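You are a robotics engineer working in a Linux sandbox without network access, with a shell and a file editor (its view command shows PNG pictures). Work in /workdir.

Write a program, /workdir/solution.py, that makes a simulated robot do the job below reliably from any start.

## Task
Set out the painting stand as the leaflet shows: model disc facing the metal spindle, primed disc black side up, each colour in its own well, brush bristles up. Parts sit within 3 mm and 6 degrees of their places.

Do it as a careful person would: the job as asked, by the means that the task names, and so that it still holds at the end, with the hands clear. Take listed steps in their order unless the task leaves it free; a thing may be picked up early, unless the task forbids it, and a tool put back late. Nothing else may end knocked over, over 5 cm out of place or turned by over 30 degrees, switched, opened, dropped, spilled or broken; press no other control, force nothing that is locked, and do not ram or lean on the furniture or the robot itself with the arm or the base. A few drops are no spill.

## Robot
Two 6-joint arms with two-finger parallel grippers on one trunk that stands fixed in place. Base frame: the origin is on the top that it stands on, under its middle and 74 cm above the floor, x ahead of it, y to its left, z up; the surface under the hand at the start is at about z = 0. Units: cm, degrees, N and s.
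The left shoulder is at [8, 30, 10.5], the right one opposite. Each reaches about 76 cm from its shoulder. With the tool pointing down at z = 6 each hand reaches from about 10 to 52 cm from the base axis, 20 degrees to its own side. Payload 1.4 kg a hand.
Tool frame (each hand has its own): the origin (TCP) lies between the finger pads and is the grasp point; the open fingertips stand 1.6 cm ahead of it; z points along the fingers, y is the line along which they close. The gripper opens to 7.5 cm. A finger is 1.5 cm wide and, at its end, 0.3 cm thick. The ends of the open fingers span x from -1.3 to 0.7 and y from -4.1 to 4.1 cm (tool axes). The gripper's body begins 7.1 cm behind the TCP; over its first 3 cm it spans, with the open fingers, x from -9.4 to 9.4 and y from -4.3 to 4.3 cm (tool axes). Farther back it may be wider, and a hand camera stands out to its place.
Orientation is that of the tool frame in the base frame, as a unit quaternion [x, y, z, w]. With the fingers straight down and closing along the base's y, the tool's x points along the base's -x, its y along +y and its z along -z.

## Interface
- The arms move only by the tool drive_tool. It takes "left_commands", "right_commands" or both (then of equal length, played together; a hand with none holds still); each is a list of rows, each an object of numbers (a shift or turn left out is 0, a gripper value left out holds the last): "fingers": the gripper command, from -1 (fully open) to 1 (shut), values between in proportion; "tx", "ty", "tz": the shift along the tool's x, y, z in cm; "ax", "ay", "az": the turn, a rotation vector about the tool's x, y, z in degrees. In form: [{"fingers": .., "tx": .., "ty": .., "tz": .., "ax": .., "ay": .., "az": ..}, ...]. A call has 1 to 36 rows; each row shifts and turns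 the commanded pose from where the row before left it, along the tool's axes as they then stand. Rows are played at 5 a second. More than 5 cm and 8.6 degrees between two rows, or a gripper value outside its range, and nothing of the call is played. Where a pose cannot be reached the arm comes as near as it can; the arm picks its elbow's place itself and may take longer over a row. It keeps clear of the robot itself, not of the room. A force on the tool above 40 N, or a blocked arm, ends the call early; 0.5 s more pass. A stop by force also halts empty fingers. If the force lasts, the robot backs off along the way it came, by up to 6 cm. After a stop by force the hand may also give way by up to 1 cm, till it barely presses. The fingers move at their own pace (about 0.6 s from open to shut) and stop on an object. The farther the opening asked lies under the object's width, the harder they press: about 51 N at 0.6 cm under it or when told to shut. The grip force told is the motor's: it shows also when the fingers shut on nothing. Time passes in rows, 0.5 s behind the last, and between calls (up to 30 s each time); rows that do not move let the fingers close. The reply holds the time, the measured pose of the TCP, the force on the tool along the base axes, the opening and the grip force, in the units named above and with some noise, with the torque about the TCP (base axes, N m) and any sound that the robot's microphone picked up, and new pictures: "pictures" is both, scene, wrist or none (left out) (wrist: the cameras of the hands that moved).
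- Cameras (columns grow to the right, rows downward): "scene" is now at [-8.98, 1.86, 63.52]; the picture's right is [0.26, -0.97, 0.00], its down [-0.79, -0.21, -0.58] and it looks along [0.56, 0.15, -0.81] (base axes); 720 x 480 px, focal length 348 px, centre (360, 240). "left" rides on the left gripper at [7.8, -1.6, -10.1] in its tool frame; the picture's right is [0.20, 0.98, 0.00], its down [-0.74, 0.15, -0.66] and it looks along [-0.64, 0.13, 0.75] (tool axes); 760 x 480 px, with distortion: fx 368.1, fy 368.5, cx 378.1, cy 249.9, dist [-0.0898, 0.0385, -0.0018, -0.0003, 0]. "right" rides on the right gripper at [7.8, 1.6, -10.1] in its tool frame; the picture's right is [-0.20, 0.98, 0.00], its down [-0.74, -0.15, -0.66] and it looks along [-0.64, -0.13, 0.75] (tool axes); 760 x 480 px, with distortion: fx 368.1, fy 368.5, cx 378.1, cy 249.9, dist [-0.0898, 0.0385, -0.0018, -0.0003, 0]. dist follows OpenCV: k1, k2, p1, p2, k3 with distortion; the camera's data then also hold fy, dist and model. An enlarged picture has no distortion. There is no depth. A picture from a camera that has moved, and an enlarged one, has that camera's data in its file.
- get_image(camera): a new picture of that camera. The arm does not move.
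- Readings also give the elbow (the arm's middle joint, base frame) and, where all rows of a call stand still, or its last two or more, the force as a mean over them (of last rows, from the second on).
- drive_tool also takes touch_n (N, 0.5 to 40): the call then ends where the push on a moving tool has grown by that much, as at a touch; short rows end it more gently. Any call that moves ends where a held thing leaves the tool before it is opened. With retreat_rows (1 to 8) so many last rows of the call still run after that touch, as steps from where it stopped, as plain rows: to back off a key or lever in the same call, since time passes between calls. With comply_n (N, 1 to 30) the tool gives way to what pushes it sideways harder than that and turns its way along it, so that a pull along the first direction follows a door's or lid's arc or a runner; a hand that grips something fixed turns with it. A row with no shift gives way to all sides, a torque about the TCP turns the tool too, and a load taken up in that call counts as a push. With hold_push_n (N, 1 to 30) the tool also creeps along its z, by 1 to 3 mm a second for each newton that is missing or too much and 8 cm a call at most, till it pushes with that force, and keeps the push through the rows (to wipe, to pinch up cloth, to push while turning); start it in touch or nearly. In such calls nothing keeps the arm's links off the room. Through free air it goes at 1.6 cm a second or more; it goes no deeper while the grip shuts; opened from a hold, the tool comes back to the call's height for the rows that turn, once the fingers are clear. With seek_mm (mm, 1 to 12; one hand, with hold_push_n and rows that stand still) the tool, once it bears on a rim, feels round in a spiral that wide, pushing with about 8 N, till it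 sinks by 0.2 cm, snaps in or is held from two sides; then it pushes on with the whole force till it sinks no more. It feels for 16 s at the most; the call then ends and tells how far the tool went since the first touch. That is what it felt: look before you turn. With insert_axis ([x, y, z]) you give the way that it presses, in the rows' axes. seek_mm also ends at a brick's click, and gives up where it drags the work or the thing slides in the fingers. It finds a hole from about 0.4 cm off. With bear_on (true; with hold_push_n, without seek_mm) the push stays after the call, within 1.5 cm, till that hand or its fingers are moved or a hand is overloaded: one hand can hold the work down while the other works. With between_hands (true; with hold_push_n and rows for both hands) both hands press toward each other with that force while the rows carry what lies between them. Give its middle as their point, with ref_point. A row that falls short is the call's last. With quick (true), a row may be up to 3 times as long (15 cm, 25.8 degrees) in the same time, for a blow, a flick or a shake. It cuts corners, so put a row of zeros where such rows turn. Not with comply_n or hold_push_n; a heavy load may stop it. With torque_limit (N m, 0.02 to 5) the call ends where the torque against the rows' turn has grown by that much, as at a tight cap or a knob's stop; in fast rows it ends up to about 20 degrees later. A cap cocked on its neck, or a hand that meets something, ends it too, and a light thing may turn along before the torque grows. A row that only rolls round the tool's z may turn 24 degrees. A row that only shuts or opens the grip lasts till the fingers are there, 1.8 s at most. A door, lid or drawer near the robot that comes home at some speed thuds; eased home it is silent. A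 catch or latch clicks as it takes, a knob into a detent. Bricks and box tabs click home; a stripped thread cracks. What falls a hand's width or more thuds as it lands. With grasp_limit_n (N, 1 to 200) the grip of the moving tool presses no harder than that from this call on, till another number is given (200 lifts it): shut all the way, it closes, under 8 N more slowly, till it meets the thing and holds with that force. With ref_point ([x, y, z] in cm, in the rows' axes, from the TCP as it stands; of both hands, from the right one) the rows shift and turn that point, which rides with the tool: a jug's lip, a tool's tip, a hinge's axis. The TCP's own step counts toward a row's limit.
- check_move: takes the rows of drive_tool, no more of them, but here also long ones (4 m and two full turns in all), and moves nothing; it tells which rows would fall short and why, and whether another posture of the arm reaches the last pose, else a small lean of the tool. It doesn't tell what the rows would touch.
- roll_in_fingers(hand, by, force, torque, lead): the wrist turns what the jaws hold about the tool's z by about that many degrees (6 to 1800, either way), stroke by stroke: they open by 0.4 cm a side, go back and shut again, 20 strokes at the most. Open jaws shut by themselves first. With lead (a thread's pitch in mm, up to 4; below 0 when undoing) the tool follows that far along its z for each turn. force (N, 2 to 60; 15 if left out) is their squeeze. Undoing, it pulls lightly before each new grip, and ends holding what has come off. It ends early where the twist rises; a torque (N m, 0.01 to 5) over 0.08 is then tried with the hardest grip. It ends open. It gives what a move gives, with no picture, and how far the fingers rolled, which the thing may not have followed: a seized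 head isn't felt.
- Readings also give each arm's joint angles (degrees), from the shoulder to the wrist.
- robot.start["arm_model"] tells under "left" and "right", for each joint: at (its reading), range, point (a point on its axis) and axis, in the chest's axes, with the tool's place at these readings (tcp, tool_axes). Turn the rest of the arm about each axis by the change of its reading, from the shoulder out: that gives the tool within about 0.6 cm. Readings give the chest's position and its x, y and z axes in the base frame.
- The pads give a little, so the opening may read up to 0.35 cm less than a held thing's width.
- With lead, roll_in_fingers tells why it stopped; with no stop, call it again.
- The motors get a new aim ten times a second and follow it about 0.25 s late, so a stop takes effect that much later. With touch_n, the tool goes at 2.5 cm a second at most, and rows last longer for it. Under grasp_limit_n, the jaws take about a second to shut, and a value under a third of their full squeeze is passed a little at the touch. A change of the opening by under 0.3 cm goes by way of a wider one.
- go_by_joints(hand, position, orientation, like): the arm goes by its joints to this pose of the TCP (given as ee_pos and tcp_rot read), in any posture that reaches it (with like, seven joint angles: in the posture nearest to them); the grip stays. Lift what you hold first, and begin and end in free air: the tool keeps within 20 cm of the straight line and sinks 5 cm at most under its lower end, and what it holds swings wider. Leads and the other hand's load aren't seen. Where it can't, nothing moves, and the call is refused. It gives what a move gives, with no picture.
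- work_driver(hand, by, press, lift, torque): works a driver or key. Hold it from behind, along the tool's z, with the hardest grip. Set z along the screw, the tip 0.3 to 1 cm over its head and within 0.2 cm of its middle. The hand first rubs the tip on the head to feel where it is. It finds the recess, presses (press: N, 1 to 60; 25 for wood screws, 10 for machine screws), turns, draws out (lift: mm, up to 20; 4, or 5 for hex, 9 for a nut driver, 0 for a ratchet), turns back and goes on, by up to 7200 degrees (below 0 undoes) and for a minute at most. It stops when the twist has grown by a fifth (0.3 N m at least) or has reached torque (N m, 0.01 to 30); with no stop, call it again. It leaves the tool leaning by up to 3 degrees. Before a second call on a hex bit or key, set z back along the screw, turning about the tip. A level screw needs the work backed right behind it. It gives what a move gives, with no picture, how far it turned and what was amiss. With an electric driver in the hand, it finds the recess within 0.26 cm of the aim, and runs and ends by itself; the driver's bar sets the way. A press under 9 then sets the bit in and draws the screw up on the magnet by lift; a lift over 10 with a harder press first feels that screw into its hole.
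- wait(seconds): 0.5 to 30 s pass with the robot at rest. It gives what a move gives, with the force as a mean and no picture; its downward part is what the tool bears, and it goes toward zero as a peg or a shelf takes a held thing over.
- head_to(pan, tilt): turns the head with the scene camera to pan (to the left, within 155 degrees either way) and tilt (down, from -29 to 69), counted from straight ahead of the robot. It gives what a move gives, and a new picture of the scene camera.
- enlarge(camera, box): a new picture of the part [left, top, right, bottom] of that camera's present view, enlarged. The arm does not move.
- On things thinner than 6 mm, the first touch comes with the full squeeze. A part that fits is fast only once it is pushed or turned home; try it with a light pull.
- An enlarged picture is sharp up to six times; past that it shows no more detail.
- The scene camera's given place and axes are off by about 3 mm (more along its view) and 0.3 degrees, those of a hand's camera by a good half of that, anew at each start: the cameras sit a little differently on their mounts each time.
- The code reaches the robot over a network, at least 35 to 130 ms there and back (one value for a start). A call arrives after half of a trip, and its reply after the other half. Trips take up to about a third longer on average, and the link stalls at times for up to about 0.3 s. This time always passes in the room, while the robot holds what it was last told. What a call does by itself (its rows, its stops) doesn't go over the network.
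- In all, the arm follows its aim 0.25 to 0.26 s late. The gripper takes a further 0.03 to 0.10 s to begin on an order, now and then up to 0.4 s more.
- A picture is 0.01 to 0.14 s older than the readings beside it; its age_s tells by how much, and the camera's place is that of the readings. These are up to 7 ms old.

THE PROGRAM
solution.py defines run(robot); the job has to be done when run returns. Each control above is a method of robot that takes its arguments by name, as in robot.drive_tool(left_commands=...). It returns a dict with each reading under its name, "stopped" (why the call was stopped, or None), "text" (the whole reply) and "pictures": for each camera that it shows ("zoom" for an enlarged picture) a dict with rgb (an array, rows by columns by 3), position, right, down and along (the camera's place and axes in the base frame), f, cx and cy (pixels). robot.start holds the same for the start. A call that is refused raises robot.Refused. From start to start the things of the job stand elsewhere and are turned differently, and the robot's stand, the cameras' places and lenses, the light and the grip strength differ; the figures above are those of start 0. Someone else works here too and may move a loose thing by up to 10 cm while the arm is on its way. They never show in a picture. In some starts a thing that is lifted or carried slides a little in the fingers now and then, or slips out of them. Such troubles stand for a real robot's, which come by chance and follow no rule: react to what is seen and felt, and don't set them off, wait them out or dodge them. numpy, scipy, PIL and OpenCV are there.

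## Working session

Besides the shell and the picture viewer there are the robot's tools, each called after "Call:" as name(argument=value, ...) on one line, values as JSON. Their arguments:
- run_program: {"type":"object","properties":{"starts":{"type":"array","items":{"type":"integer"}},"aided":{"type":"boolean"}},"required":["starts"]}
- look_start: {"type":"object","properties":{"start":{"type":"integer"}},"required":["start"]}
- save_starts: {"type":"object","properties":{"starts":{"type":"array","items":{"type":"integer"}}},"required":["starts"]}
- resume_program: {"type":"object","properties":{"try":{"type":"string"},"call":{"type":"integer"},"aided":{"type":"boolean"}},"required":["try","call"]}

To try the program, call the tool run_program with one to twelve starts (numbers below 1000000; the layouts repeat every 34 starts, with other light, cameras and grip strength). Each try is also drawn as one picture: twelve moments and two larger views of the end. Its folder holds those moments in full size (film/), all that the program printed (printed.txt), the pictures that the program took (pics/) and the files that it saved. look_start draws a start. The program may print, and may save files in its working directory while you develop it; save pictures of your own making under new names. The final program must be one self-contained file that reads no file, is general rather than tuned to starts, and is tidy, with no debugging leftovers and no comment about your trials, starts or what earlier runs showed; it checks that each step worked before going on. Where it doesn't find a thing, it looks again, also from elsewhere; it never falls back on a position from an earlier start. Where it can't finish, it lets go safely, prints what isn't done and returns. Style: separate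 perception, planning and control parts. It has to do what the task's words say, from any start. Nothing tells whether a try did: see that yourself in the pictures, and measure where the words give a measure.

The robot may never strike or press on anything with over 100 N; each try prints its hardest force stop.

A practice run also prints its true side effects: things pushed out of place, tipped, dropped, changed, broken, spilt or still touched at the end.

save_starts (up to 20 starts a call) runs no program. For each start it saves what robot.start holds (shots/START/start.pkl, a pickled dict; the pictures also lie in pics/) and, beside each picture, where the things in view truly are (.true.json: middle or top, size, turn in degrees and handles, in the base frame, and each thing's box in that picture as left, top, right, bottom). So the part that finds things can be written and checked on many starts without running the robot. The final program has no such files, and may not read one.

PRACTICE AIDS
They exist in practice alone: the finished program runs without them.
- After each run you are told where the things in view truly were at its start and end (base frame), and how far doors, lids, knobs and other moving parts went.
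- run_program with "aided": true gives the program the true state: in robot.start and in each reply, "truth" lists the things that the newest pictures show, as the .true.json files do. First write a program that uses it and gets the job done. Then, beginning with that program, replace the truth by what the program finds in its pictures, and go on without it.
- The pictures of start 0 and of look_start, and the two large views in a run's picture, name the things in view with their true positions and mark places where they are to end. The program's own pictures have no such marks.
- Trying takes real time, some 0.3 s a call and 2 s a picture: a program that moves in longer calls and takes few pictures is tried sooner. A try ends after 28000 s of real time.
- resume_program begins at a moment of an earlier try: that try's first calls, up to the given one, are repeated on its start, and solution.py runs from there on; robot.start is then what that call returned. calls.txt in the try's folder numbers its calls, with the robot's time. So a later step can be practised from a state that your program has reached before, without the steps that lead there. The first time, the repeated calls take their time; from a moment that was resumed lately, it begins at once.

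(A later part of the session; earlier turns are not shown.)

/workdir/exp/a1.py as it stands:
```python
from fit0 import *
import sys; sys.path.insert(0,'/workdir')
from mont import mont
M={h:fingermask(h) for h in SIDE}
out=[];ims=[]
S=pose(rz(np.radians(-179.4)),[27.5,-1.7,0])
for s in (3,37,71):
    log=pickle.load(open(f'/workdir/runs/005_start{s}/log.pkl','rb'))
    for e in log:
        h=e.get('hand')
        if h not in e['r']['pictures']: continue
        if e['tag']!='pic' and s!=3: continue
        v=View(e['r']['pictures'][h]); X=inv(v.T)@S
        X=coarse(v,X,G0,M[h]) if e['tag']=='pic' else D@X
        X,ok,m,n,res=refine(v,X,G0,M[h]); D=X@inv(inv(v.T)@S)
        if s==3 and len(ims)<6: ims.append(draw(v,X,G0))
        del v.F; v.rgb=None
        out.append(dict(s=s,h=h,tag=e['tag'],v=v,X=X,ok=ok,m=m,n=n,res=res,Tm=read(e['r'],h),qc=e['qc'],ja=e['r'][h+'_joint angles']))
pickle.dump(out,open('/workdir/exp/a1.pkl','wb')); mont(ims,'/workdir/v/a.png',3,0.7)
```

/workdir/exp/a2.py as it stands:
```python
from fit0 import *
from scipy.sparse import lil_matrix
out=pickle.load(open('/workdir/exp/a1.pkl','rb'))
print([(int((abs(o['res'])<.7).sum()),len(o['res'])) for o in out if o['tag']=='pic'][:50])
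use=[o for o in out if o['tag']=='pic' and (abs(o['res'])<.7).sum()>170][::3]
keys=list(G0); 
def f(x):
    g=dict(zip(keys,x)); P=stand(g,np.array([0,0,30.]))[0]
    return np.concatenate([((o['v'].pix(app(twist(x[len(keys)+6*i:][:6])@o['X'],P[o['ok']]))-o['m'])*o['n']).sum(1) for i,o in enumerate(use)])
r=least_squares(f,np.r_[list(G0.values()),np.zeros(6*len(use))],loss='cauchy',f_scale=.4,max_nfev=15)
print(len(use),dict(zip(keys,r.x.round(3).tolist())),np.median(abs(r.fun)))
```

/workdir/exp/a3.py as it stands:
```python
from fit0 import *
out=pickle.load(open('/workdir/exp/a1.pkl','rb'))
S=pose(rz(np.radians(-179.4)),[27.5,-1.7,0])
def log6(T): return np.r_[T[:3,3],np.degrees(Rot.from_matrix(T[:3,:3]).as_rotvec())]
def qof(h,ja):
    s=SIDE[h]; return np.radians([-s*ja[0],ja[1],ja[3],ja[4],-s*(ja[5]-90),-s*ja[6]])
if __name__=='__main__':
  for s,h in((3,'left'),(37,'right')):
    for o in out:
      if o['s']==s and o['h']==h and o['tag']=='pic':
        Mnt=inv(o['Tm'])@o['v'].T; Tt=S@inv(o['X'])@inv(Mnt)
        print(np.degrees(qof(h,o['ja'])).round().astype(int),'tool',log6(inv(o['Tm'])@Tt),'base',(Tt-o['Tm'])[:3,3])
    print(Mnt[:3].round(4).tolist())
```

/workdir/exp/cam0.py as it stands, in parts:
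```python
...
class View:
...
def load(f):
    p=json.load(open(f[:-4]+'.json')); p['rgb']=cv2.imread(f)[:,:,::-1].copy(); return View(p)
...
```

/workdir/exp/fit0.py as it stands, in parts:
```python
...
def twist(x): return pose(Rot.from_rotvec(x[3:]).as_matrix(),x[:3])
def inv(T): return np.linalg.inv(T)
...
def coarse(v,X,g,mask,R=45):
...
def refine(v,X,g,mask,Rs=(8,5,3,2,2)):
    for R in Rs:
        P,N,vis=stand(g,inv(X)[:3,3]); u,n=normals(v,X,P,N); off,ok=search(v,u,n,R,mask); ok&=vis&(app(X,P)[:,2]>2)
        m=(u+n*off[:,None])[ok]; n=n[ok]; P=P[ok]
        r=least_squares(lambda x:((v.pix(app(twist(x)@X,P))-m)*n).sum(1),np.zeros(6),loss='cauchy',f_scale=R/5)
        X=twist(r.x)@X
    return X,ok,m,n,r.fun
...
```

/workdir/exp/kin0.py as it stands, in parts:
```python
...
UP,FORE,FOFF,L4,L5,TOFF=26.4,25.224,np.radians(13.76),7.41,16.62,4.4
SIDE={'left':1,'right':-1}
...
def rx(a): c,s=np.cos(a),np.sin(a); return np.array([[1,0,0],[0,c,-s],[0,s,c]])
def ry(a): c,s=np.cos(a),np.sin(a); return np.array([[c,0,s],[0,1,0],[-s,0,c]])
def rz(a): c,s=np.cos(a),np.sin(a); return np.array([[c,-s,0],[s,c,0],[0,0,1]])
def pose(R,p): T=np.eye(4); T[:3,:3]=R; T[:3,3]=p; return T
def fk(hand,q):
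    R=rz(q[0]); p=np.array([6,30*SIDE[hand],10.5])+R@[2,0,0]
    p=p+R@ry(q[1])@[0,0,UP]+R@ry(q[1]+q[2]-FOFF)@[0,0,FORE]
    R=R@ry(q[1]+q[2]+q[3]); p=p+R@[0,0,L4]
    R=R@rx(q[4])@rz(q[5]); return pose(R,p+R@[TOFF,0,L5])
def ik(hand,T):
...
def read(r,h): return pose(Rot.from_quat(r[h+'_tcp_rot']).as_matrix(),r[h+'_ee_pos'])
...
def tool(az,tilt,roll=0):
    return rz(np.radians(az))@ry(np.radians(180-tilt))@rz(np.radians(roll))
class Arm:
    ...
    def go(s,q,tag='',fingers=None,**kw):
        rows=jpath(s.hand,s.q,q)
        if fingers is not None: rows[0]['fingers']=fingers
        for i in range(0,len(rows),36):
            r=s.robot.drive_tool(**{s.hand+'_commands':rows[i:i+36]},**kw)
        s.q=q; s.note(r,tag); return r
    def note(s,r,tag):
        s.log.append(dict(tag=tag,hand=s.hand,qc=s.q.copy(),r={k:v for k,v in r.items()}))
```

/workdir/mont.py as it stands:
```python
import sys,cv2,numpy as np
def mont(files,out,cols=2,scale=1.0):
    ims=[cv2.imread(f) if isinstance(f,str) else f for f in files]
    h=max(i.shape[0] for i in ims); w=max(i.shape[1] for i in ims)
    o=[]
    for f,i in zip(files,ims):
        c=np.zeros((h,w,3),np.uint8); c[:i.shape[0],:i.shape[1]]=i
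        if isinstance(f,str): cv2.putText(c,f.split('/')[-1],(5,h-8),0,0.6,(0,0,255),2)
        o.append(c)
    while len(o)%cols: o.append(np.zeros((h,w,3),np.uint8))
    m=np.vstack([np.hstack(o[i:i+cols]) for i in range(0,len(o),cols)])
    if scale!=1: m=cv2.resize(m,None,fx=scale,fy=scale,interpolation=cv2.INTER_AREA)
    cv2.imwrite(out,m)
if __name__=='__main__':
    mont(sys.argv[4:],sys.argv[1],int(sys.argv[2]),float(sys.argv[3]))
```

```bash
cd /workdir && python3 - <<'E'
import re
s=open('exp/fit0.py').read()
s=re.sub(r"G0=dict\(.*\)","G0=dict(h=2.6,wx1=5.8,wx2=12.4,wy=6.4,wr=2.09,bx=.4,by=4.5,br=.48,sx=-8.4,sy=7.4,sl=4.48,sw=.165,px=-7.8,py=-2.8,ph=8.35,pr=2.7,wd=1.4,wr2=2.09,wz=2.5,bz=2.52,sz=2.55)",s)
open('exp/fit0.py','w').write(s)
E
python3 exp/a1.py; python3 exp/a2.py | tail -1; cat > exp/a4.py <<'E'
from a3 import *
def frames(hand,q):
    R=rz(q[0]); p0=np.array([6,30*SIDE[hand],10.5]); p1=p0+R@[2,0,0]; p2=p1+R@ry(q[1])@[0,0,UP]; p3=p2+R@ry(q[1]+q[2]-FOFF)@[0,0,FORE]
    R4=R@ry(q[1]+q[2]+q[3]); p4=p3+R4@[0,0,L4]; R6=R4@rx(q[4])@rz(q[5])
    return [p0,p1,p2,p3,p4,p4],[np.array([0,0,1.]),R[:,1],R[:,1],R[:,1],R4[:,0],R6[:,2]],R6
def grav(hand,q):
    P,A,R6=frames(hand,q); ms=[(1.5,(P[1]+P[2])/2,1),(1.0,(P[2]+P[3])/2,2),(.45,(P[3]+P[4])/2,3),(.4,P[4],4),(.8,P[4]+R6@[1,0,7],5)]
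    return np.array([sum(m*.098*np.cross(c-P[j],[0,0,-1])@A[j] for m,c,l in ms if l>=j) for j in range(6)])
def model(o,x,use):
    q=ik2(o); d=x[:6]*np.pi/180
    g=o['g']
    if 'g' in use: d=d+x[6:12]*g*np.pi/180
    if 'b' in use: d=d+x[24:30]*np.tanh((o['qc']-q)/0.001)*np.pi/180
    if 's' in use: d=d+x[30:36]*np.tanh(g/0.05)*np.pi/180
    if 'k' in use: d=d+x[36:42]*(q-np.radians([0,0,100,60,0,0]))*np.pi/180
    if 'e' in use: d=d+x[42:48]*(o['qc']-q)
    T=fk(o['h'],q+d); sc=np.array([1,1,1,.01745,.01745,.01745])
    if 'm' in use: T=T@twist(x[12:18]*sc)
    if 'w' in use: T=twist(x[18:24]*sc)@T
    return T
def ik2(o):
    if 'q' not in o: o['q']=ik(o['h'],o['Tm']); o['g']=grav(o['h'],o['q'])
    return o['q']
if __name__=='__main__':
 for s in(3,37,71):
  for h in SIDE:
    os=[o for o in out if o['s']==s and o['h']==h and o['tag']=='pic']
    for o in os: o['Tt']=S@inv(o['X'])@inv(inv(o['Tm'])@o['v'].T); ik2(o)
    for use in ['','m','mg','mgw','mgb','mgs','mgk','mge']:
        def res(x): return np.array([log6(inv(model(o,x,use))@o['Tt']) for o in os])
        r=least_squares(lambda x:np.r_[(res(x)/[.05,.05,.05,.15,.15,.15]).ravel(),x/np.r_[[3]*6,[.3]*6,[.3]*6,[.5]*6,[.5]*24]],np.zeros(48),loss='soft_l1',max_nfev=20)
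        print(s,h,use.ljust(4),np.sqrt((res(r.x)**2).mean(0)),end=' ')
        print({'':r.x[:6],'m':r.x[12:18],'mg':r.x[:12],'mgw':r.x[18:24],'mgb':r.x[24:30],'mgs':r.x[30:36],'mgk':r.x[36:42],'mge':r.x[42:]}[use])
E
python3 exp/a4.py
```

```text
49 {'h': 2.591, 'wx1': 5.811, 'wx2': 12.416, 'wy': 6.408, 'wr': 2.091, 'bx': 0.408, 'by': 4.508, 'br': 0.484, 'sx': -8.425, 'sy': 7.413, 'sl': 4.476, 'sw': 0.164, 'px': -7.806, 'py': -2.793, 'ph': 8.319, 'pr': 2.709, 'wd': 1.392, 'wr2': 2.093, 'wz': 2.485, 'bz': 2.511, 'sz': 2.551} 0.1569107637054916
3 left      [0.24 0.21 0.29 0.96 0.9  0.38] [-1.36 -1.39  1.3  -2.58  1.37 -1.81]
3 left m    [0.26 0.19 0.25 0.8  0.86 0.34] [ 0.16 -0.14 -0.49  0.54  0.03 -0.01]
3 left mg   [0.2  0.17 0.16 0.71 0.81 0.28] [-1.44 -2.6   2.27 -3.22  1.13 -1.95 -0.    0.29 -0.11  0.55  0.5   0.19]
3 left mgw  [0.04 0.05 0.05 0.12 0.07 0.12] [-0.81  0.03 -0.32  0.3  -0.51  0.27]
3 left mgb  [0.19 0.17 0.15 0.64 0.8  0.29] [-0.02  0.13 -0.11  0.07  0.15 -0.08]
3 left mgs  [0.19 0.16 0.16 0.73 0.8  0.26] [-0.    0.22  0.06 -0.03  0.21  0.27]
3 left mgk  [0.19 0.17 0.15 0.7  0.79 0.28] [ 0.23  0.23 -0.69 -0.06 -0.16 -0.11]
3 left mge  [0.2  0.16 0.15 0.64 0.74 0.3 ] [-0.2   0.7   0.01  0.26  0.37 -0.34]
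3 right      [0.23 0.12 0.18 0.25 0.25 0.22] [-0.87 -1.2   1.54 -0.77 -2.82  0.67]
3 right m    [0.14 0.12 0.12 0.26 0.24 0.23] [-0.03  0.03 -0.44 -0.11  0.13  0.  ]
3 right mg   [0.11 0.09 0.1  0.26 0.3  0.2 ] [-0.75 -1.61  4.77 -1.74 -2.82  0.78  0.    0.13 -0.46  0.57  0.38  0.03]
3 right mgw  [0.05 0.04 0.03 0.09 0.08 0.13] [-0.03 -0.51 -0.58 -0.49 -0.63 -0.08]
3 right mgb  [0.1  0.09 0.1  0.25 0.31 0.18] [-0.05 -0.01 -0.1  -0.09 -0.04 -0.04]
3 right mgs  [0.11 0.09 0.1  0.26 0.28 0.19] [-0.    0.25  0.07  0.06  0.17  0.02]
3 right mgk  [0.1  0.06 0.09 0.3  0.32 0.2 ] [ 0.27  0.11 -0.5  -0.05 -0.14 -0.09]
3 right mge  [0.11 0.09 0.09 0.25 0.32 0.17] [-0.27 -0.17 -0.33 -0.28 -0.18 -0.21]
37 left      [0.32 0.25 0.34 0.84 0.78 0.35] [-1.18 -1.4   1.16 -2.37  1.25 -1.48]
37 left m    [0.24 0.19 0.25 0.79 0.83 0.35] [ 0.03 -0.02 -0.73  0.37 -0.01 -0.01]
37 left mg   [0.18 0.16 0.16 0.69 0.76 0.29] [-1.33 -2.44  2.67 -3.2   1.16 -1.72 -0.    0.28 -0.18  0.55  0.61  0.21]
37 left mgw  [0.04 0.06 0.04 0.14 0.06 0.13] [-0.8   0.06 -0.46  0.34 -0.44  0.28]
37 left mgb  [0.19 0.16 0.16 0.65 0.73 0.3 ] [ 0.04  0.2   0.05  0.1   0.21 -0.11]
37 left mgs  [0.17 0.16 0.16 0.71 0.75 0.27] [-0.    0.25  0.06 -0.04  0.25  0.32]
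37 left mgk  [0.18 0.16 0.15 0.68 0.74 0.3 ] [ 0.26  0.18 -0.64  0.03 -0.22 -0.1 ]
37 left mge  [0.18 0.16 0.17 0.66 0.74 0.3 ] [ 0.12  0.58 -0.09  0.04  0.32 -0.24]
37 right      [0.22 0.2  0.26 0.31 0.27 0.22] [-0.82 -2.05  2.29 -0.77 -3.    0.97]
37 right m    [0.15 0.17 0.17 0.25 0.22 0.23] [ 0.21  0.14 -0.65 -0.26 -0.07  0.  ]
37 right mg   [0.11 0.13 0.1  0.3  0.3  0.21] [-0.65 -2.29  6.38 -2.24 -2.87  1.08  0.    0.18 -0.59  0.74  0.2   0.01]
37 right mgw  [0.05 0.06 0.02 0.12 0.08 0.13] [-0.21 -0.71 -0.6  -0.39 -0.51 -0.18]
37 right mgb  [0.11 0.14 0.1  0.29 0.29 0.2 ] [-0.02 -0.18 -0.13 -0.07 -0.04 -0.01]
37 right mgs  [0.11 0.13 0.1  0.3  0.28 0.2 ] [-0.    0.27  0.08  0.01  0.19 -0.03]
37 right mgk  [0.1  0.08 0.09 0.37 0.32 0.23] [ 0.4  -0.04 -0.79 -0.25 -0.03 -0.1 ]
37 right mge  [0.11 0.12 0.1  0.28 0.31 0.19] [-0.03  0.1  -0.58 -0.16 -0.09 -0.03]
71 left      [0.38 0.29 0.29 0.84 0.79 0.34] [-1.02 -1.67  1.22 -2.11  1.49 -1.57]
71 left m    [0.26 0.2  0.26 0.79 0.87 0.34] [ 0.44 -0.07 -0.7   0.64  0.18 -0.01]
71 left mg   [0.2  0.17 0.16 0.7  0.8  0.28] [-1.5  -2.58  2.97 -3.31  1.14 -2.06  0.    0.29 -0.22  0.71  0.6   0.23]
71 left mgw  [0.04 0.05 0.04 0.13 0.07 0.11] [-0.89  0.08 -0.35  0.36 -0.39  0.29]
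71 left mgb  [0.18 0.15 0.18 0.66 0.76 0.3 ] [-0.08  0.33  0.02 -0.1   0.05 -0.03]
71 left mgs  [0.19 0.17 0.16 0.71 0.79 0.26] [-0.    0.2   0.06 -0.07  0.25  0.32]
71 left mgk  [0.2  0.17 0.15 0.68 0.78 0.28] [ 0.15  0.2  -0.63  0.03 -0.21 -0.11]
71 left mge  [0.2  0.16 0.16 0.69 0.79 0.28] [-0.37  0.23  0.01 -0.12  0.01 -0.31]
71 right      [0.26 0.16 0.15 0.17 0.15 0.21] [-1.09 -1.02  1.87 -1.32 -2.97  0.58]
71 right m    [0.12 0.13 0.12 0.18 0.17 0.21] [-0.2   0.06 -0.2   0.02  0.04  0.  ]
71 right mg   [0.09 0.11 0.08 0.2  0.22 0.19] [-0.98 -1.6   4.47 -1.77 -2.99  0.67 -0.    0.12 -0.4   0.58  0.31  0.04]
71 right mgw  [0.05 0.05 0.02 0.12 0.08 0.15] [-0.01 -0.59 -0.61 -0.45 -0.48 -0.07]
71 right mgb  [0.1  0.1  0.08 0.21 0.19 0.16] [-0.12 -0.13 -0.09 -0.08 -0.01 -0.08]
71 right mgs  [0.09 0.1  0.08 0.19 0.19 0.19] [0.   0.24 0.07 0.07 0.18 0.06]
71 right mgk  [0.09 0.07 0.07 0.23 0.24 0.19] [ 0.17  0.01 -0.49 -0.15 -0.08 -0.09]
71 right mge  [0.1  0.11 0.07 0.2  0.17 0.16] [-0.36 -0.51 -0.23 -0.26  0.06 -0.39]
```

```bash
cd /workdir && cat > exp/a5.py <<'E'
from a4 import *
PR=np.r_[[2]*6,[.3]*6,[.15]*3,[.2]*3,[.6]*6,[.5]*24]
def fit(os,use):
    def res(x,os=os): return np.array([log6(inv(model(o,x,use))@o['Tt']) for o in os])
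    r=least_squares(lambda x:np.r_[(res(x)/[.05,.05,.05,.12,.12,.12]).ravel(),x/PR],np.zeros(48),loss='soft_l1',max_nfev=20)
    return r.x,res
for o in out: o['Tt']=S@inv(o['X'])@inv(inv(o['Tm'])@o['v'].T); ik2(o)
for s in(3,37,71):
  for h in SIDE:
    os=[o for o in out if o['s']==s and o['h']==h and o['tag']=='pic']
    for use in ['mw','mgw','mgwb','mgwk','mgws']:
        x,res=fit(os,use); print(s,h,use.ljust(4),np.sqrt((res(x)**2).mean(0)),{'mw':x[12:18],'mgw':x[:12],'mgwb':x[24:30],'mgwk':x[36:42],'mgws':x[30:36]}[use])
    x,res=fit(os[:6],'mgw'); print('   6 views',np.sqrt((res(x,os[6:])**2).mean(0)))
    if s==3 and h=='left':
        x,res=fit(os,'mgw'); st=[o for o in out if o['tag'].startswith('step')]; R=res(x,st)
print(R[::3]); print(R.std(0))
E
python3 exp/a5.py
```

```text
3 left mw   [0.04 0.05 0.06 0.14 0.08 0.12] [ 0.12 -0.05  0.02  0.03 -0.08  0.  ]
3 left mgw  [0.04 0.05 0.05 0.12 0.07 0.12] [ 0.37 -0.36  0.13 -2.57  2.01 -0.43 -0.    0.05 -0.01  0.16  0.19  0.1 ]
3 left mgwb [0.03 0.05 0.05 0.12 0.07 0.09] [-0.07 -0.01 -0.01  0.    0.01 -0.04]
3 left mgwk [0.04 0.05 0.05 0.11 0.07 0.1 ] [-0.19  0.3  -0.07 -0.19 -0.31 -0.02]
3 left mgws [0.04 0.05 0.05 0.09 0.07 0.12] [-0.    0.12  0.03  0.05  0.07  0.08]
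   6 views [0.05 0.07 0.06 0.16 0.15 0.16]
3 right mw   [0.05 0.04 0.03 0.1  0.08 0.13] [-0.03 -0.05 -0.06  0.01  0.2   0.01]
3 right mgw  [0.05 0.04 0.03 0.09 0.08 0.13] [-0.9  -0.44  0.03 -0.53 -3.43  0.89 -0.    0.02  0.04  0.09  0.39  0.03]
3 right mgwb [0.05 0.04 0.02 0.09 0.07 0.11] [-0.06 -0.01 -0.01 -0.02  0.01 -0.06]
3 right mgwk [0.05 0.04 0.02 0.08 0.07 0.13] [-0.03  0.25 -0.07 -0.32 -0.26 -0.07]
3 right mgws [0.03 0.04 0.02 0.08 0.07 0.13] [0.   0.09 0.01 0.08 0.19 0.07]
   6 views [0.08 0.06 0.04 0.17 0.15 0.17]
37 left mw   [0.04 0.06 0.05 0.17 0.07 0.13] [-0.02  0.07 -0.18 -0.11 -0.08 -0.01]
37 left mgw  [0.04 0.06 0.04 0.14 0.06 0.13] [ 0.39 -0.24 -0.07 -2.29  2.   -0.24  0.    0.04 -0.02  0.12  0.24  0.16]
37 left mgwb [0.03 0.05 0.04 0.13 0.05 0.1 ] [-0.09  0.03  0.04  0.02 -0.03 -0.04]
37 left mgwk [0.04 0.05 0.04 0.12 0.07 0.12] [-0.18  0.32  0.02 -0.13 -0.33 -0.02]
37 left mgws [0.04 0.05 0.04 0.12 0.06 0.12] [-0.    0.11  0.02  0.05  0.06  0.14]
   6 views [0.05 0.07 0.05 0.19 0.1  0.17]
37 right mw   [0.06 0.05 0.02 0.12 0.08 0.13] [ 0.23  0.07 -0.   -0.14 -0.    0.  ]
37 right mgw  [0.05 0.06 0.02 0.11 0.08 0.13] [-0.78 -0.42  0.03 -0.5  -3.41  1.04 -0.    0.02  0.03  0.1   0.33  0.01]
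37 right mgwb [0.04 0.05 0.02 0.11 0.07 0.11] [-0.1  -0.   -0.01 -0.02 -0.01 -0.02]
37 right mgwk [0.05 0.06 0.02 0.11 0.08 0.13] [-0.06  0.18 -0.07 -0.34 -0.23 -0.05]
37 right mgws [0.04 0.05 0.02 0.1  0.07 0.13] [-0.    0.1   0.01  0.11  0.15  0.02]
   6 views [0.1  0.07 0.03 0.2  0.17 0.18]
71 left mw   [0.04 0.06 0.05 0.15 0.09 0.11] [ 0.39  0.01 -0.08  0.05  0.07 -0.01]
71 left mgw  [0.04 0.05 0.04 0.13 0.07 0.11] [ 0.37 -0.26  0.27 -2.44  2.03 -0.43 -0.    0.04 -0.06  0.17  0.16  0.14]
71 left mgwb [0.04 0.05 0.04 0.12 0.07 0.08] [-0.07 -0.01 -0.    0.01  0.01 -0.09]
71 left mgwk [0.04 0.05 0.04 0.12 0.08 0.09] [-0.19  0.22 -0.01 -0.17 -0.35 -0.03]
71 left mgws [0.04 0.05 0.04 0.11 0.07 0.11] [-0.    0.08  0.03  0.05  0.07  0.11]
   6 views [0.07 0.09 0.04 0.17 0.14 0.17]
71 right mw   [0.05 0.05 0.02 0.12 0.09 0.15] [-0.19 -0.02  0.17  0.07  0.11  0.01]
71 right mgw  [0.05 0.05 0.02 0.12 0.09 0.15] [-0.85 -0.43 -0.19 -0.37 -3.44  0.96 -0.    0.01  0.05  0.03  0.27  0.04]
71 right mgwb [0.05 0.04 0.02 0.12 0.07 0.1 ] [-0.12  0.02 -0.   -0.01 -0.   -0.04]
71 right mgwk [0.05 0.05 0.02 0.11 0.08 0.14] [-0.07  0.14 -0.05 -0.35 -0.26 -0.07]
71 right mgws [0.04 0.05 0.02 0.1  0.07 0.15] [ 0.    0.11 -0.    0.12  0.18  0.08]
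   6 views [0.08 0.05 0.02 0.16 0.15 0.19]
[[-0.01  0.02 -0.01  0.09 -0.01  0.04]
 [ 0.01 -0.06 -0.03  0.09 -0.03  0.16]
 [-0.   -0.08 -0.    0.1  -0.    0.17]
 [-0.    0.09 -0.05  0.02 -0.04 -0.01]
 [-0.01  0.06 -0.01 -0.01  0.04 -0.02]
 [-0.01  0.1  -0.01  0.02  0.05 -0.06]
 [-0.01  0.01 -0.01  0.1   0.03  0.09]
 [-0.01 -0.08 -0.02  0.09  0.07  0.2 ]
 [ 0.   -0.04 -0.03  0.05  0.02  0.12]
 [-0.01 -0.01 -0.04  0.01  0.    0.06]
 [ 0.    0.09 -0.01 -0.   -0.01 -0.02]
 [-0.01  0.11 -0.02  0.03 -0.04 -0.04]
 [-0.01  0.06 -0.03  0.04 -0.06 -0.02]
 [ 0.    0.07 -0.03  0.07 -0.    0.01]
 [-0.01  0.04 -0.04  0.11 -0.01  0.03]
 [-0.01  0.08 -0.01  0.05 -0.   -0.02]]
[0.01 0.07 0.02 0.04 0.02 0.08]
```

```bash
cd /workdir
cat > exp/e2.py <<'E'

def proj(p,P):
    d=np.array(P)-p['position']; z=d@p['along']; return np.array([d@p['right']/z*p['f']+p['cx'],d@p['down']/z*p['f']+p['cy']])
def run(robot):
    log=[]; sc=robot.start['pictures']['scene']
    def zoom(P,w,cam='scene',p=sc):
        u=proj(p,P); return robot.enlarge(camera=cam,box=[int(v) for v in (max(u[0]-w,0),max(u[1]-w/1.5,0),min(u[0]+w,720),min(u[1]+w/1.5,480))])
    arms={h:Arm(robot,h,log) for h in SIDE}
    for h in SIDE:
        a=arms[h]; park=np.radians([25*SIDE[h],-10,90,60,0,0])
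        q=park.copy(); q[0]=a.q[0]; a.go(q,'up'); a.go(park,'park')
    C=np.array([30,-8,33.])
    log.append(dict(tag='bg',r=zoom(C,200)))
    log.append(dict(tag='stand',r=zoom([27.5,-1.7,2],135)))
    for P in ([34.8,21.1,7],[27.9,22.1,7],[35.4,-21.8,2],[40.5,-32.8,13],[40.5,-32.8,6]): log.append(dict(tag='part',r=zoom(P,60)))
    h='left'; a=arms[h]; park=np.radians([25,-10,90,60,0,0]); mid=park.copy(); mid[0]=np.radians(-55); a.go(mid,'mid')
    for fingers in (-1,1):
      for az,tilt in ((-90,90),(-50,60),(-60,125)):
        for roll in range(-115,116,23):
            R=tool(az,tilt,roll); q=ik(h,pose(R,C-R@[-1,0,-7]))
            if q is None: continue
            r=a.go(q,'shape',fingers=fingers); log[-1]['z']=zoom(C,200)
    a.go(mid,'mid')
    for f in (1,0.9,0.5,0,-0.5,-1):
        a.note(robot.drive_tool(left_commands=[{'fingers':f}],pictures='wrist'),'fingers')
    a.go(park,'park')
    h='right'; a=arms[h]; park=np.radians([-25,-10,90,60,0,0]); mid=park.copy(); mid[0]=np.radians(55); a.go(mid,'mid')
    for az,tilt,roll,p,ts in ((60,10,0,[34,-6,13.5],[[35.3,1.2,8.8],[36,-9,2.6],[27,-6.2,2.6]]),(50,25,-80,[42,2,15],[[35.3,1.2,8.8],[31,21.5,7]]),(20,10,0,[30,-22,9],[[35.4,-21.8,2]]),(-30,10,0,[31,-43,8],[[35.9,-45.9,3.2]]),(0,45,0,[35,-32.8,12],[[40.5,-32.8,5],[40.5,-32.8,10],[40.5,-32.8,16]])):
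        q=ik(h,pose(tool(az,tilt,roll),p))
        if q is None: print('no',p); continue
        m=mid.copy(); m[0]=q[0]; a.go(m,'mid')
        r=a.go(q,'near',pictures='wrist')
        for t in ts: log.append(dict(tag='nearzoom',r=zoom(t,130,h,r['pictures'][h])))
        a.go(m,'mid')
    pickle.dump(log,open('log.pkl','wb'))
E
cat exp/kin0.py exp/e2.py > solution.py
```

```text
(no output)
```

Call:
run_program(starts=[3], aided=true)

```text
start 3: the program ran to its end; ended at 200 s after 179 calls; force stops 0; side effects: none; picture: runs/006_start3/film.png
truly, at the start (base frame, cm): painting stand middle [27.5, -1.7, 4.9], turned -179.0 degrees; model flower disc middle [34.8, 21.1, 7.0], turned -98.0 degrees; primed black disc middle [27.9, 22.1, 7.0], turned -98.0 degrees; white paint jar middle [44.9, -38.4, 2.7], turned 5.0 degrees; blue paint jar middle [58.7, -31.8, 2.3], turned 38.0 degrees; green paint jar middle [42.2, -45.0, 3.2], turned 53.0 degrees; violet paint jar middle [15.3, -45.8, 2.3], turned 171.0 degrees; red paint jar middle [35.4, -21.8, 2.0], turned 176.0 degrees; yellow paint jar middle [35.9, -45.9, 3.2], turned -99.0 degrees; blue flat brush middle [40.5, -32.8, 9.9], turned -94.0 degrees; twin disc holder middle [31.1, 21.6, 1.6], turned -98.0 degrees; paint jar board middle [32.6, -36.5, 1.8], turned -90.0 degrees; brush box middle [27.0, -82.3, 1.0], turned 1.0 degrees; painting stand leaflet middle [61.6, 0.1, 13.3], turned -86.0 degrees; red tub middle [24.6, -89.7, 1.8], turned -87.0 degrees
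truly, at the end (base frame, cm): painting stand middle [27.5, -1.7, 4.9], turned -179.0 degrees; model flower disc middle [34.8, 21.1, 7.0], turned -98.0 degrees; primed black disc middle [27.9, 22.1, 7.0], turned -98.0 degrees; white paint jar middle [44.9, -38.4, 2.7], turned 5.0 degrees; blue paint jar middle [58.7, -31.8, 2.3], turned 38.0 degrees; green paint jar middle [42.2, -45.0, 3.2], turned 53.0 degrees; violet paint jar middle [15.3, -45.8, 2.3], turned 171.0 degrees; red paint jar middle [35.4, -21.8, 2.0], turned 176.0 degrees; yellow paint jar middle [35.9, -45.9, 3.2], turned -99.0 degrees; blue flat brush middle [40.5, -32.8, 9.9], turned -94.0 degrees; paint jar board middle [32.6, -36.5, 1.8], turned -90.0 degrees; twin disc holder middle [31.1, 21.6, 1.6], turned -98.0 degrees; painting stand leaflet middle [61.6, 0.1, 13.3], turned -86.0 degrees
```

```bash
cd /workdir && python3 - <<'E'
import sys; sys.path.insert(0,'/workdir/exp')
from cam0 import *
from mont import mont
log=pickle.load(open('runs/006_start3/log.pkl','rb'))
z=[e['r']['pictures']['zoom']['rgb'][:,:,::-1] for e in log if e['tag']=='nearzoom']
mont([z[i] for i in (0,1,2,4,5,6,7,8,9)],'v/a.png',3,0.75)
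s=[e['z']['pictures']['zoom']['rgb'][:,:,::-1] for e in log if e['tag']=='shape']; print(len(s))
n=len(s)//2
mont([s[i] for i in (1,3,7,9,n+3,n+7)],'v/b.png',3,0.8)
print([(e['r']['left_width'],e['r']['left_gripper_force']) for e in log if e['tag']=='fingers'])
E
```

```text
64
[(0.0, 38.5), (0.39, 0.0), (1.89, 0.2), (3.69, 0.0), (5.61, 0.1), (7.5, 0.1)]
```

View /workdir/v/a.png

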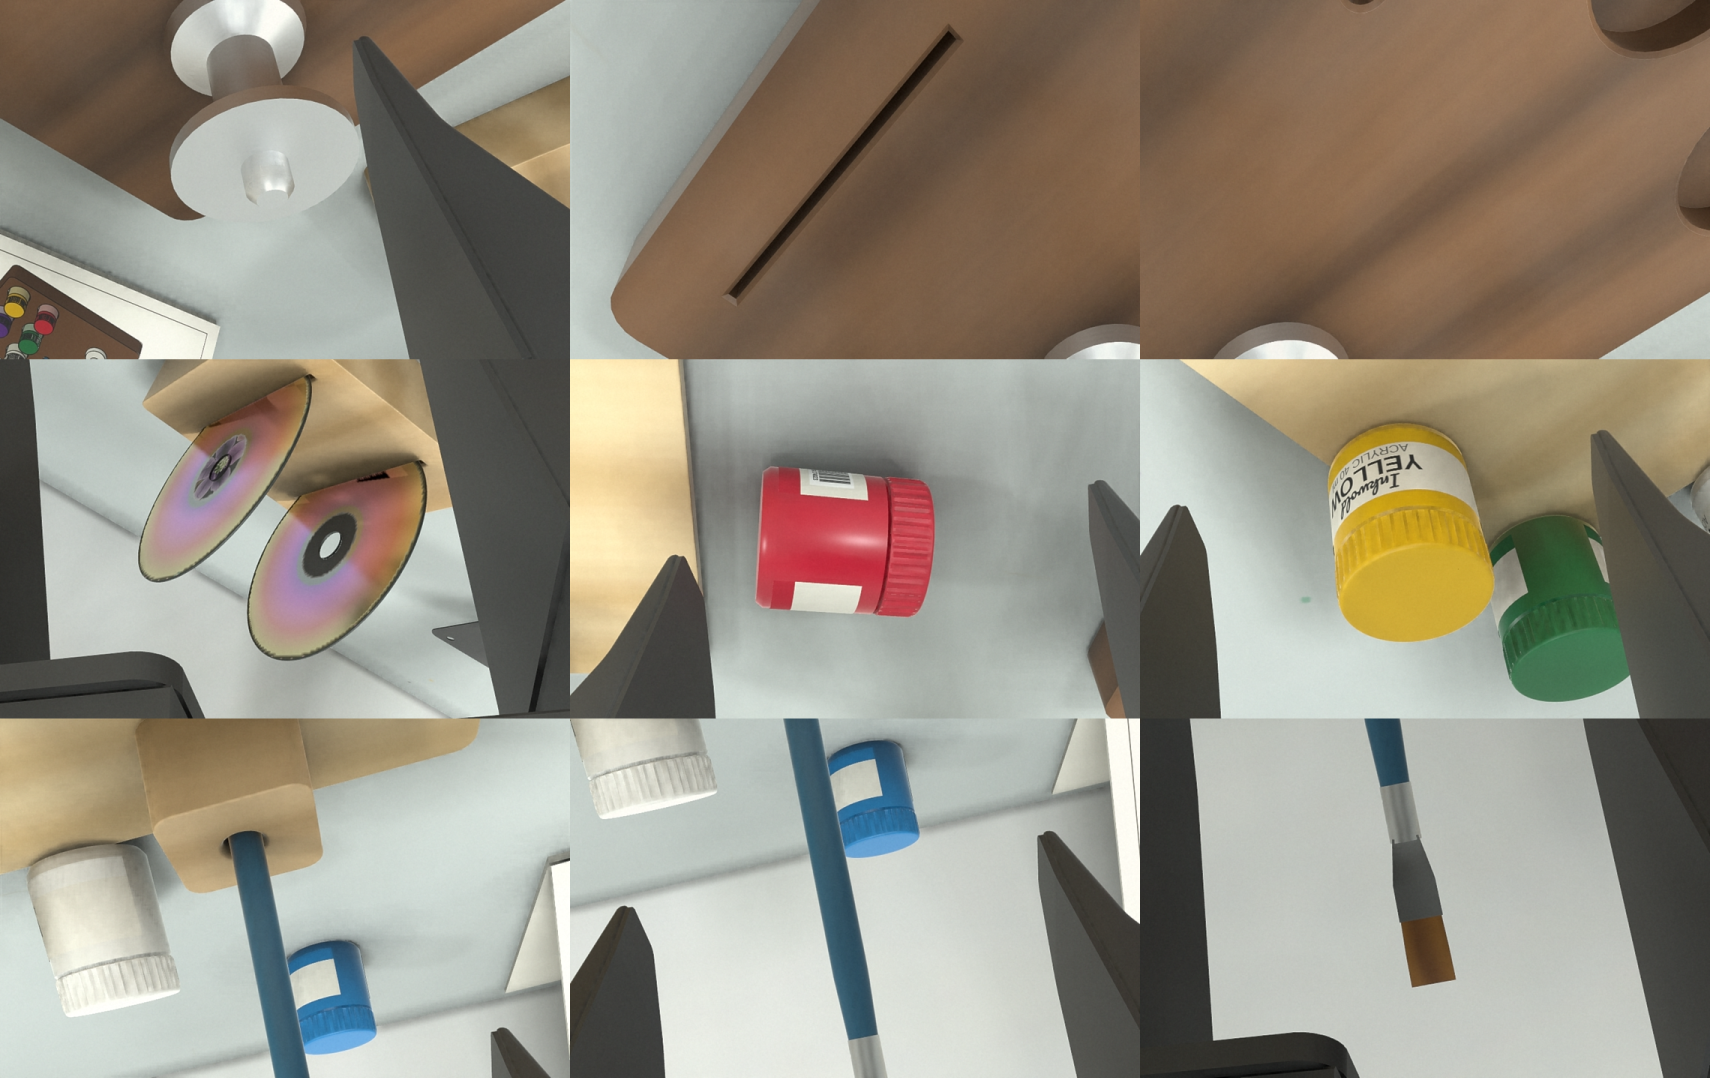

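View /workdir/v/b.png

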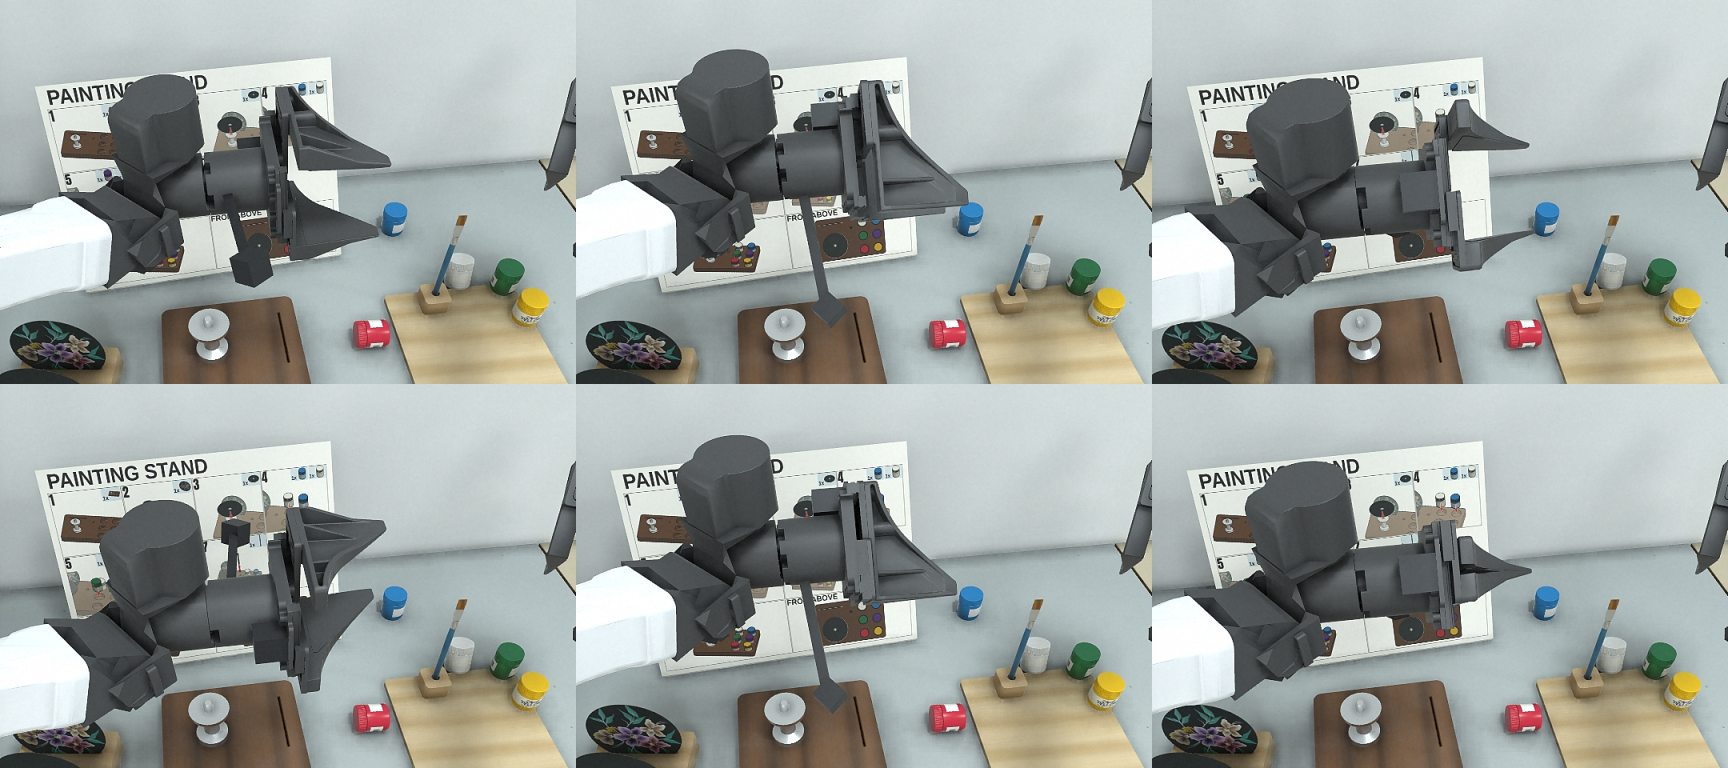

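```bash
cd /workdir && cat > exp/a6.py <<'E'
from a4 import *
PR=np.r_[[2]*6,[.3]*6,[.15]*3,[.2]*3,[.6]*6,[.5]*24]
def fit(os,use):
    def res(x,os=os): return np.array([log6(inv(model(o,x,use))@o['Tt']) for o in os])
    return least_squares(lambda x:np.r_[(res(x)/[.05,.05,.05,.12,.12,.12]).ravel(),x/PR],np.zeros(48),loss='soft_l1',max_nfev=20).x
for o in out: o['Tt']=S@inv(o['X'])@inv(inv(o['Tm'])@o['v'].T); ik2(o)
CAL={h:fit([o for o in out if o['s']==3 and o['h']==h and o['tag']=='pic'],'mgw') for h in SIDE}
log=pickle.load(open('/workdir/runs/006_start3/log.pkl','rb'))
v=View([e for e in log if e['tag']=='stand'][0]['r']['pictures']['zoom']); one=np.ones((480,720),np.uint8)
X=refine(v,coarse(v,inv(v.T)@S,G0,one),G0,one)[0]; TS=S@inv(X)
def true(e,use='gw'): return model(dict(h=e['hand'],Tm=read(e['r'],e['hand'])),CAL[e['hand']],use)
if __name__=='__main__':
  print(log6(inv(v.T)@TS))
  bg=[e for e in log if e['tag']=='bg'][0]['r']['pictures']['zoom']['rgb'].astype(int)
  xs,ys,zs=np.arange(-16,12,.2),np.arange(-9,9,.2),np.arange(-22,4,.2)
  P=np.stack(np.meshgrid(xs,ys,zs,indexing='ij'),-1).reshape(-1,3).astype(np.float32)
  rows=[]
  for op in (True,False):
    cnt=np.zeros(len(P),np.int16)
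    for e in log:
        if e['tag']!='shape' or (e['r']['left_width']>4)!=op: continue
        v=View(e['z']['pictures']['zoom']); im=v.rgb.astype(int)
        fg=((im.max(2)-im.min(2))<20)&(im.mean(2)<135)
        u=v.pix(app(inv(TS)@true(e),P)).round().astype(int); ins=(u>=0).all(1)&(u<[720,480]).all(1)
        cnt[ins]+=~fg[u[ins,1],u[ins,0]]
    V=(cnt<=2).reshape(len(xs),len(ys),len(zs)); np.save(f'/workdir/exp/vox{int(op)}.npy',V)
    def show(M,a,b):
        im=cv2.cvtColor(cv2.resize((255-np.minimum(M.T,1)*60-np.minimum(M.T*3,170)).astype(np.uint8),None,fx=4,fy=4,interpolation=0),8)
        for x in range(int(a[0]),int(a[-1])+1):
            if x%2==0: c=int((x-a[0])*20+2); im[::3,c]=(0,0,255) if x else (255,0,0); cv2.putText(im,str(x),(c-8,10),0,.35,(0,0,0))
        for x in range(int(b[0]),int(b[-1])+1):
            if x%2==0: c=int((x-b[0])*20+2); im[c,::3]=(0,0,255) if x else (255,0,0); cv2.putText(im,str(x),(0,c),0,.35,(0,0,0))
        return np.pad(im,((0,520-im.shape[0]),(0,4),(0,0)))
    rows.append(np.hstack([show(V.sum(1),xs,zs),show(V.sum(0),ys,zs),show(V[:,:,zs>-11].sum(2),xs,ys)]))
    if op:
      for z in (1.6,1.2,.8,0,-1,-2,-3,-4,-5,-6,-6.6):
        k=np.argmin(abs(zs-z)); s=''
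        for sg in(1,-1):
            I,J=np.nonzero(V[:,:,k]*(ys*sg>0))
            if len(I): s+=' x %.1f..%.1f y %.1f..%.1f'%(xs[I].min(),xs[I].max(),ys[J].min(),ys[J].max())
        print(z,s)
  cv2.imwrite('/workdir/v/a.png',np.vstack(rows))
E
time python3 exp/a6.py
```

```text
[ 0.04 -0.19 -0.47 -0.22 -0.01 -0.08]
1.6 
1.2  x -0.6..0.4 y 3.8..4.2 x -0.6..0.4 y -4.0..-3.6
0.8  x -1.0..0.4 y 3.8..4.4 x -1.0..0.4 y -4.0..-3.6
0  x -1.8..0.4 y 3.8..4.6 x -1.8..0.4 y -4.4..-3.6
-1  x -2.8..0.4 y 3.6..4.8 x -2.8..0.6 y -4.6..-3.6
-2  x -3.8..0.6 y 3.6..5.2 x -3.8..0.6 y -5.0..-3.4
-3  x -5.0..0.8 y 3.2..5.8 x -4.8..0.6 y -5.4..-3.2
-4  x -6.0..0.8 y 3.0..6.2 x -6.0..0.6 y -5.8..-3.4
-5  x -8.2..1.0 y 3.0..6.8 x -8.4..0.8 y -6.0..-2.8
-6  x -9.4..0.8 y 2.0..6.8 x -9.4..0.6 y -6.2..-2.8
-6.6  x -8.6..1.2 y 0.2..6.6 x -9.6..-0.0 y -6.2..-0.0
real	0m40.876s
user	0m34.097s
sys	0m2.982s
```

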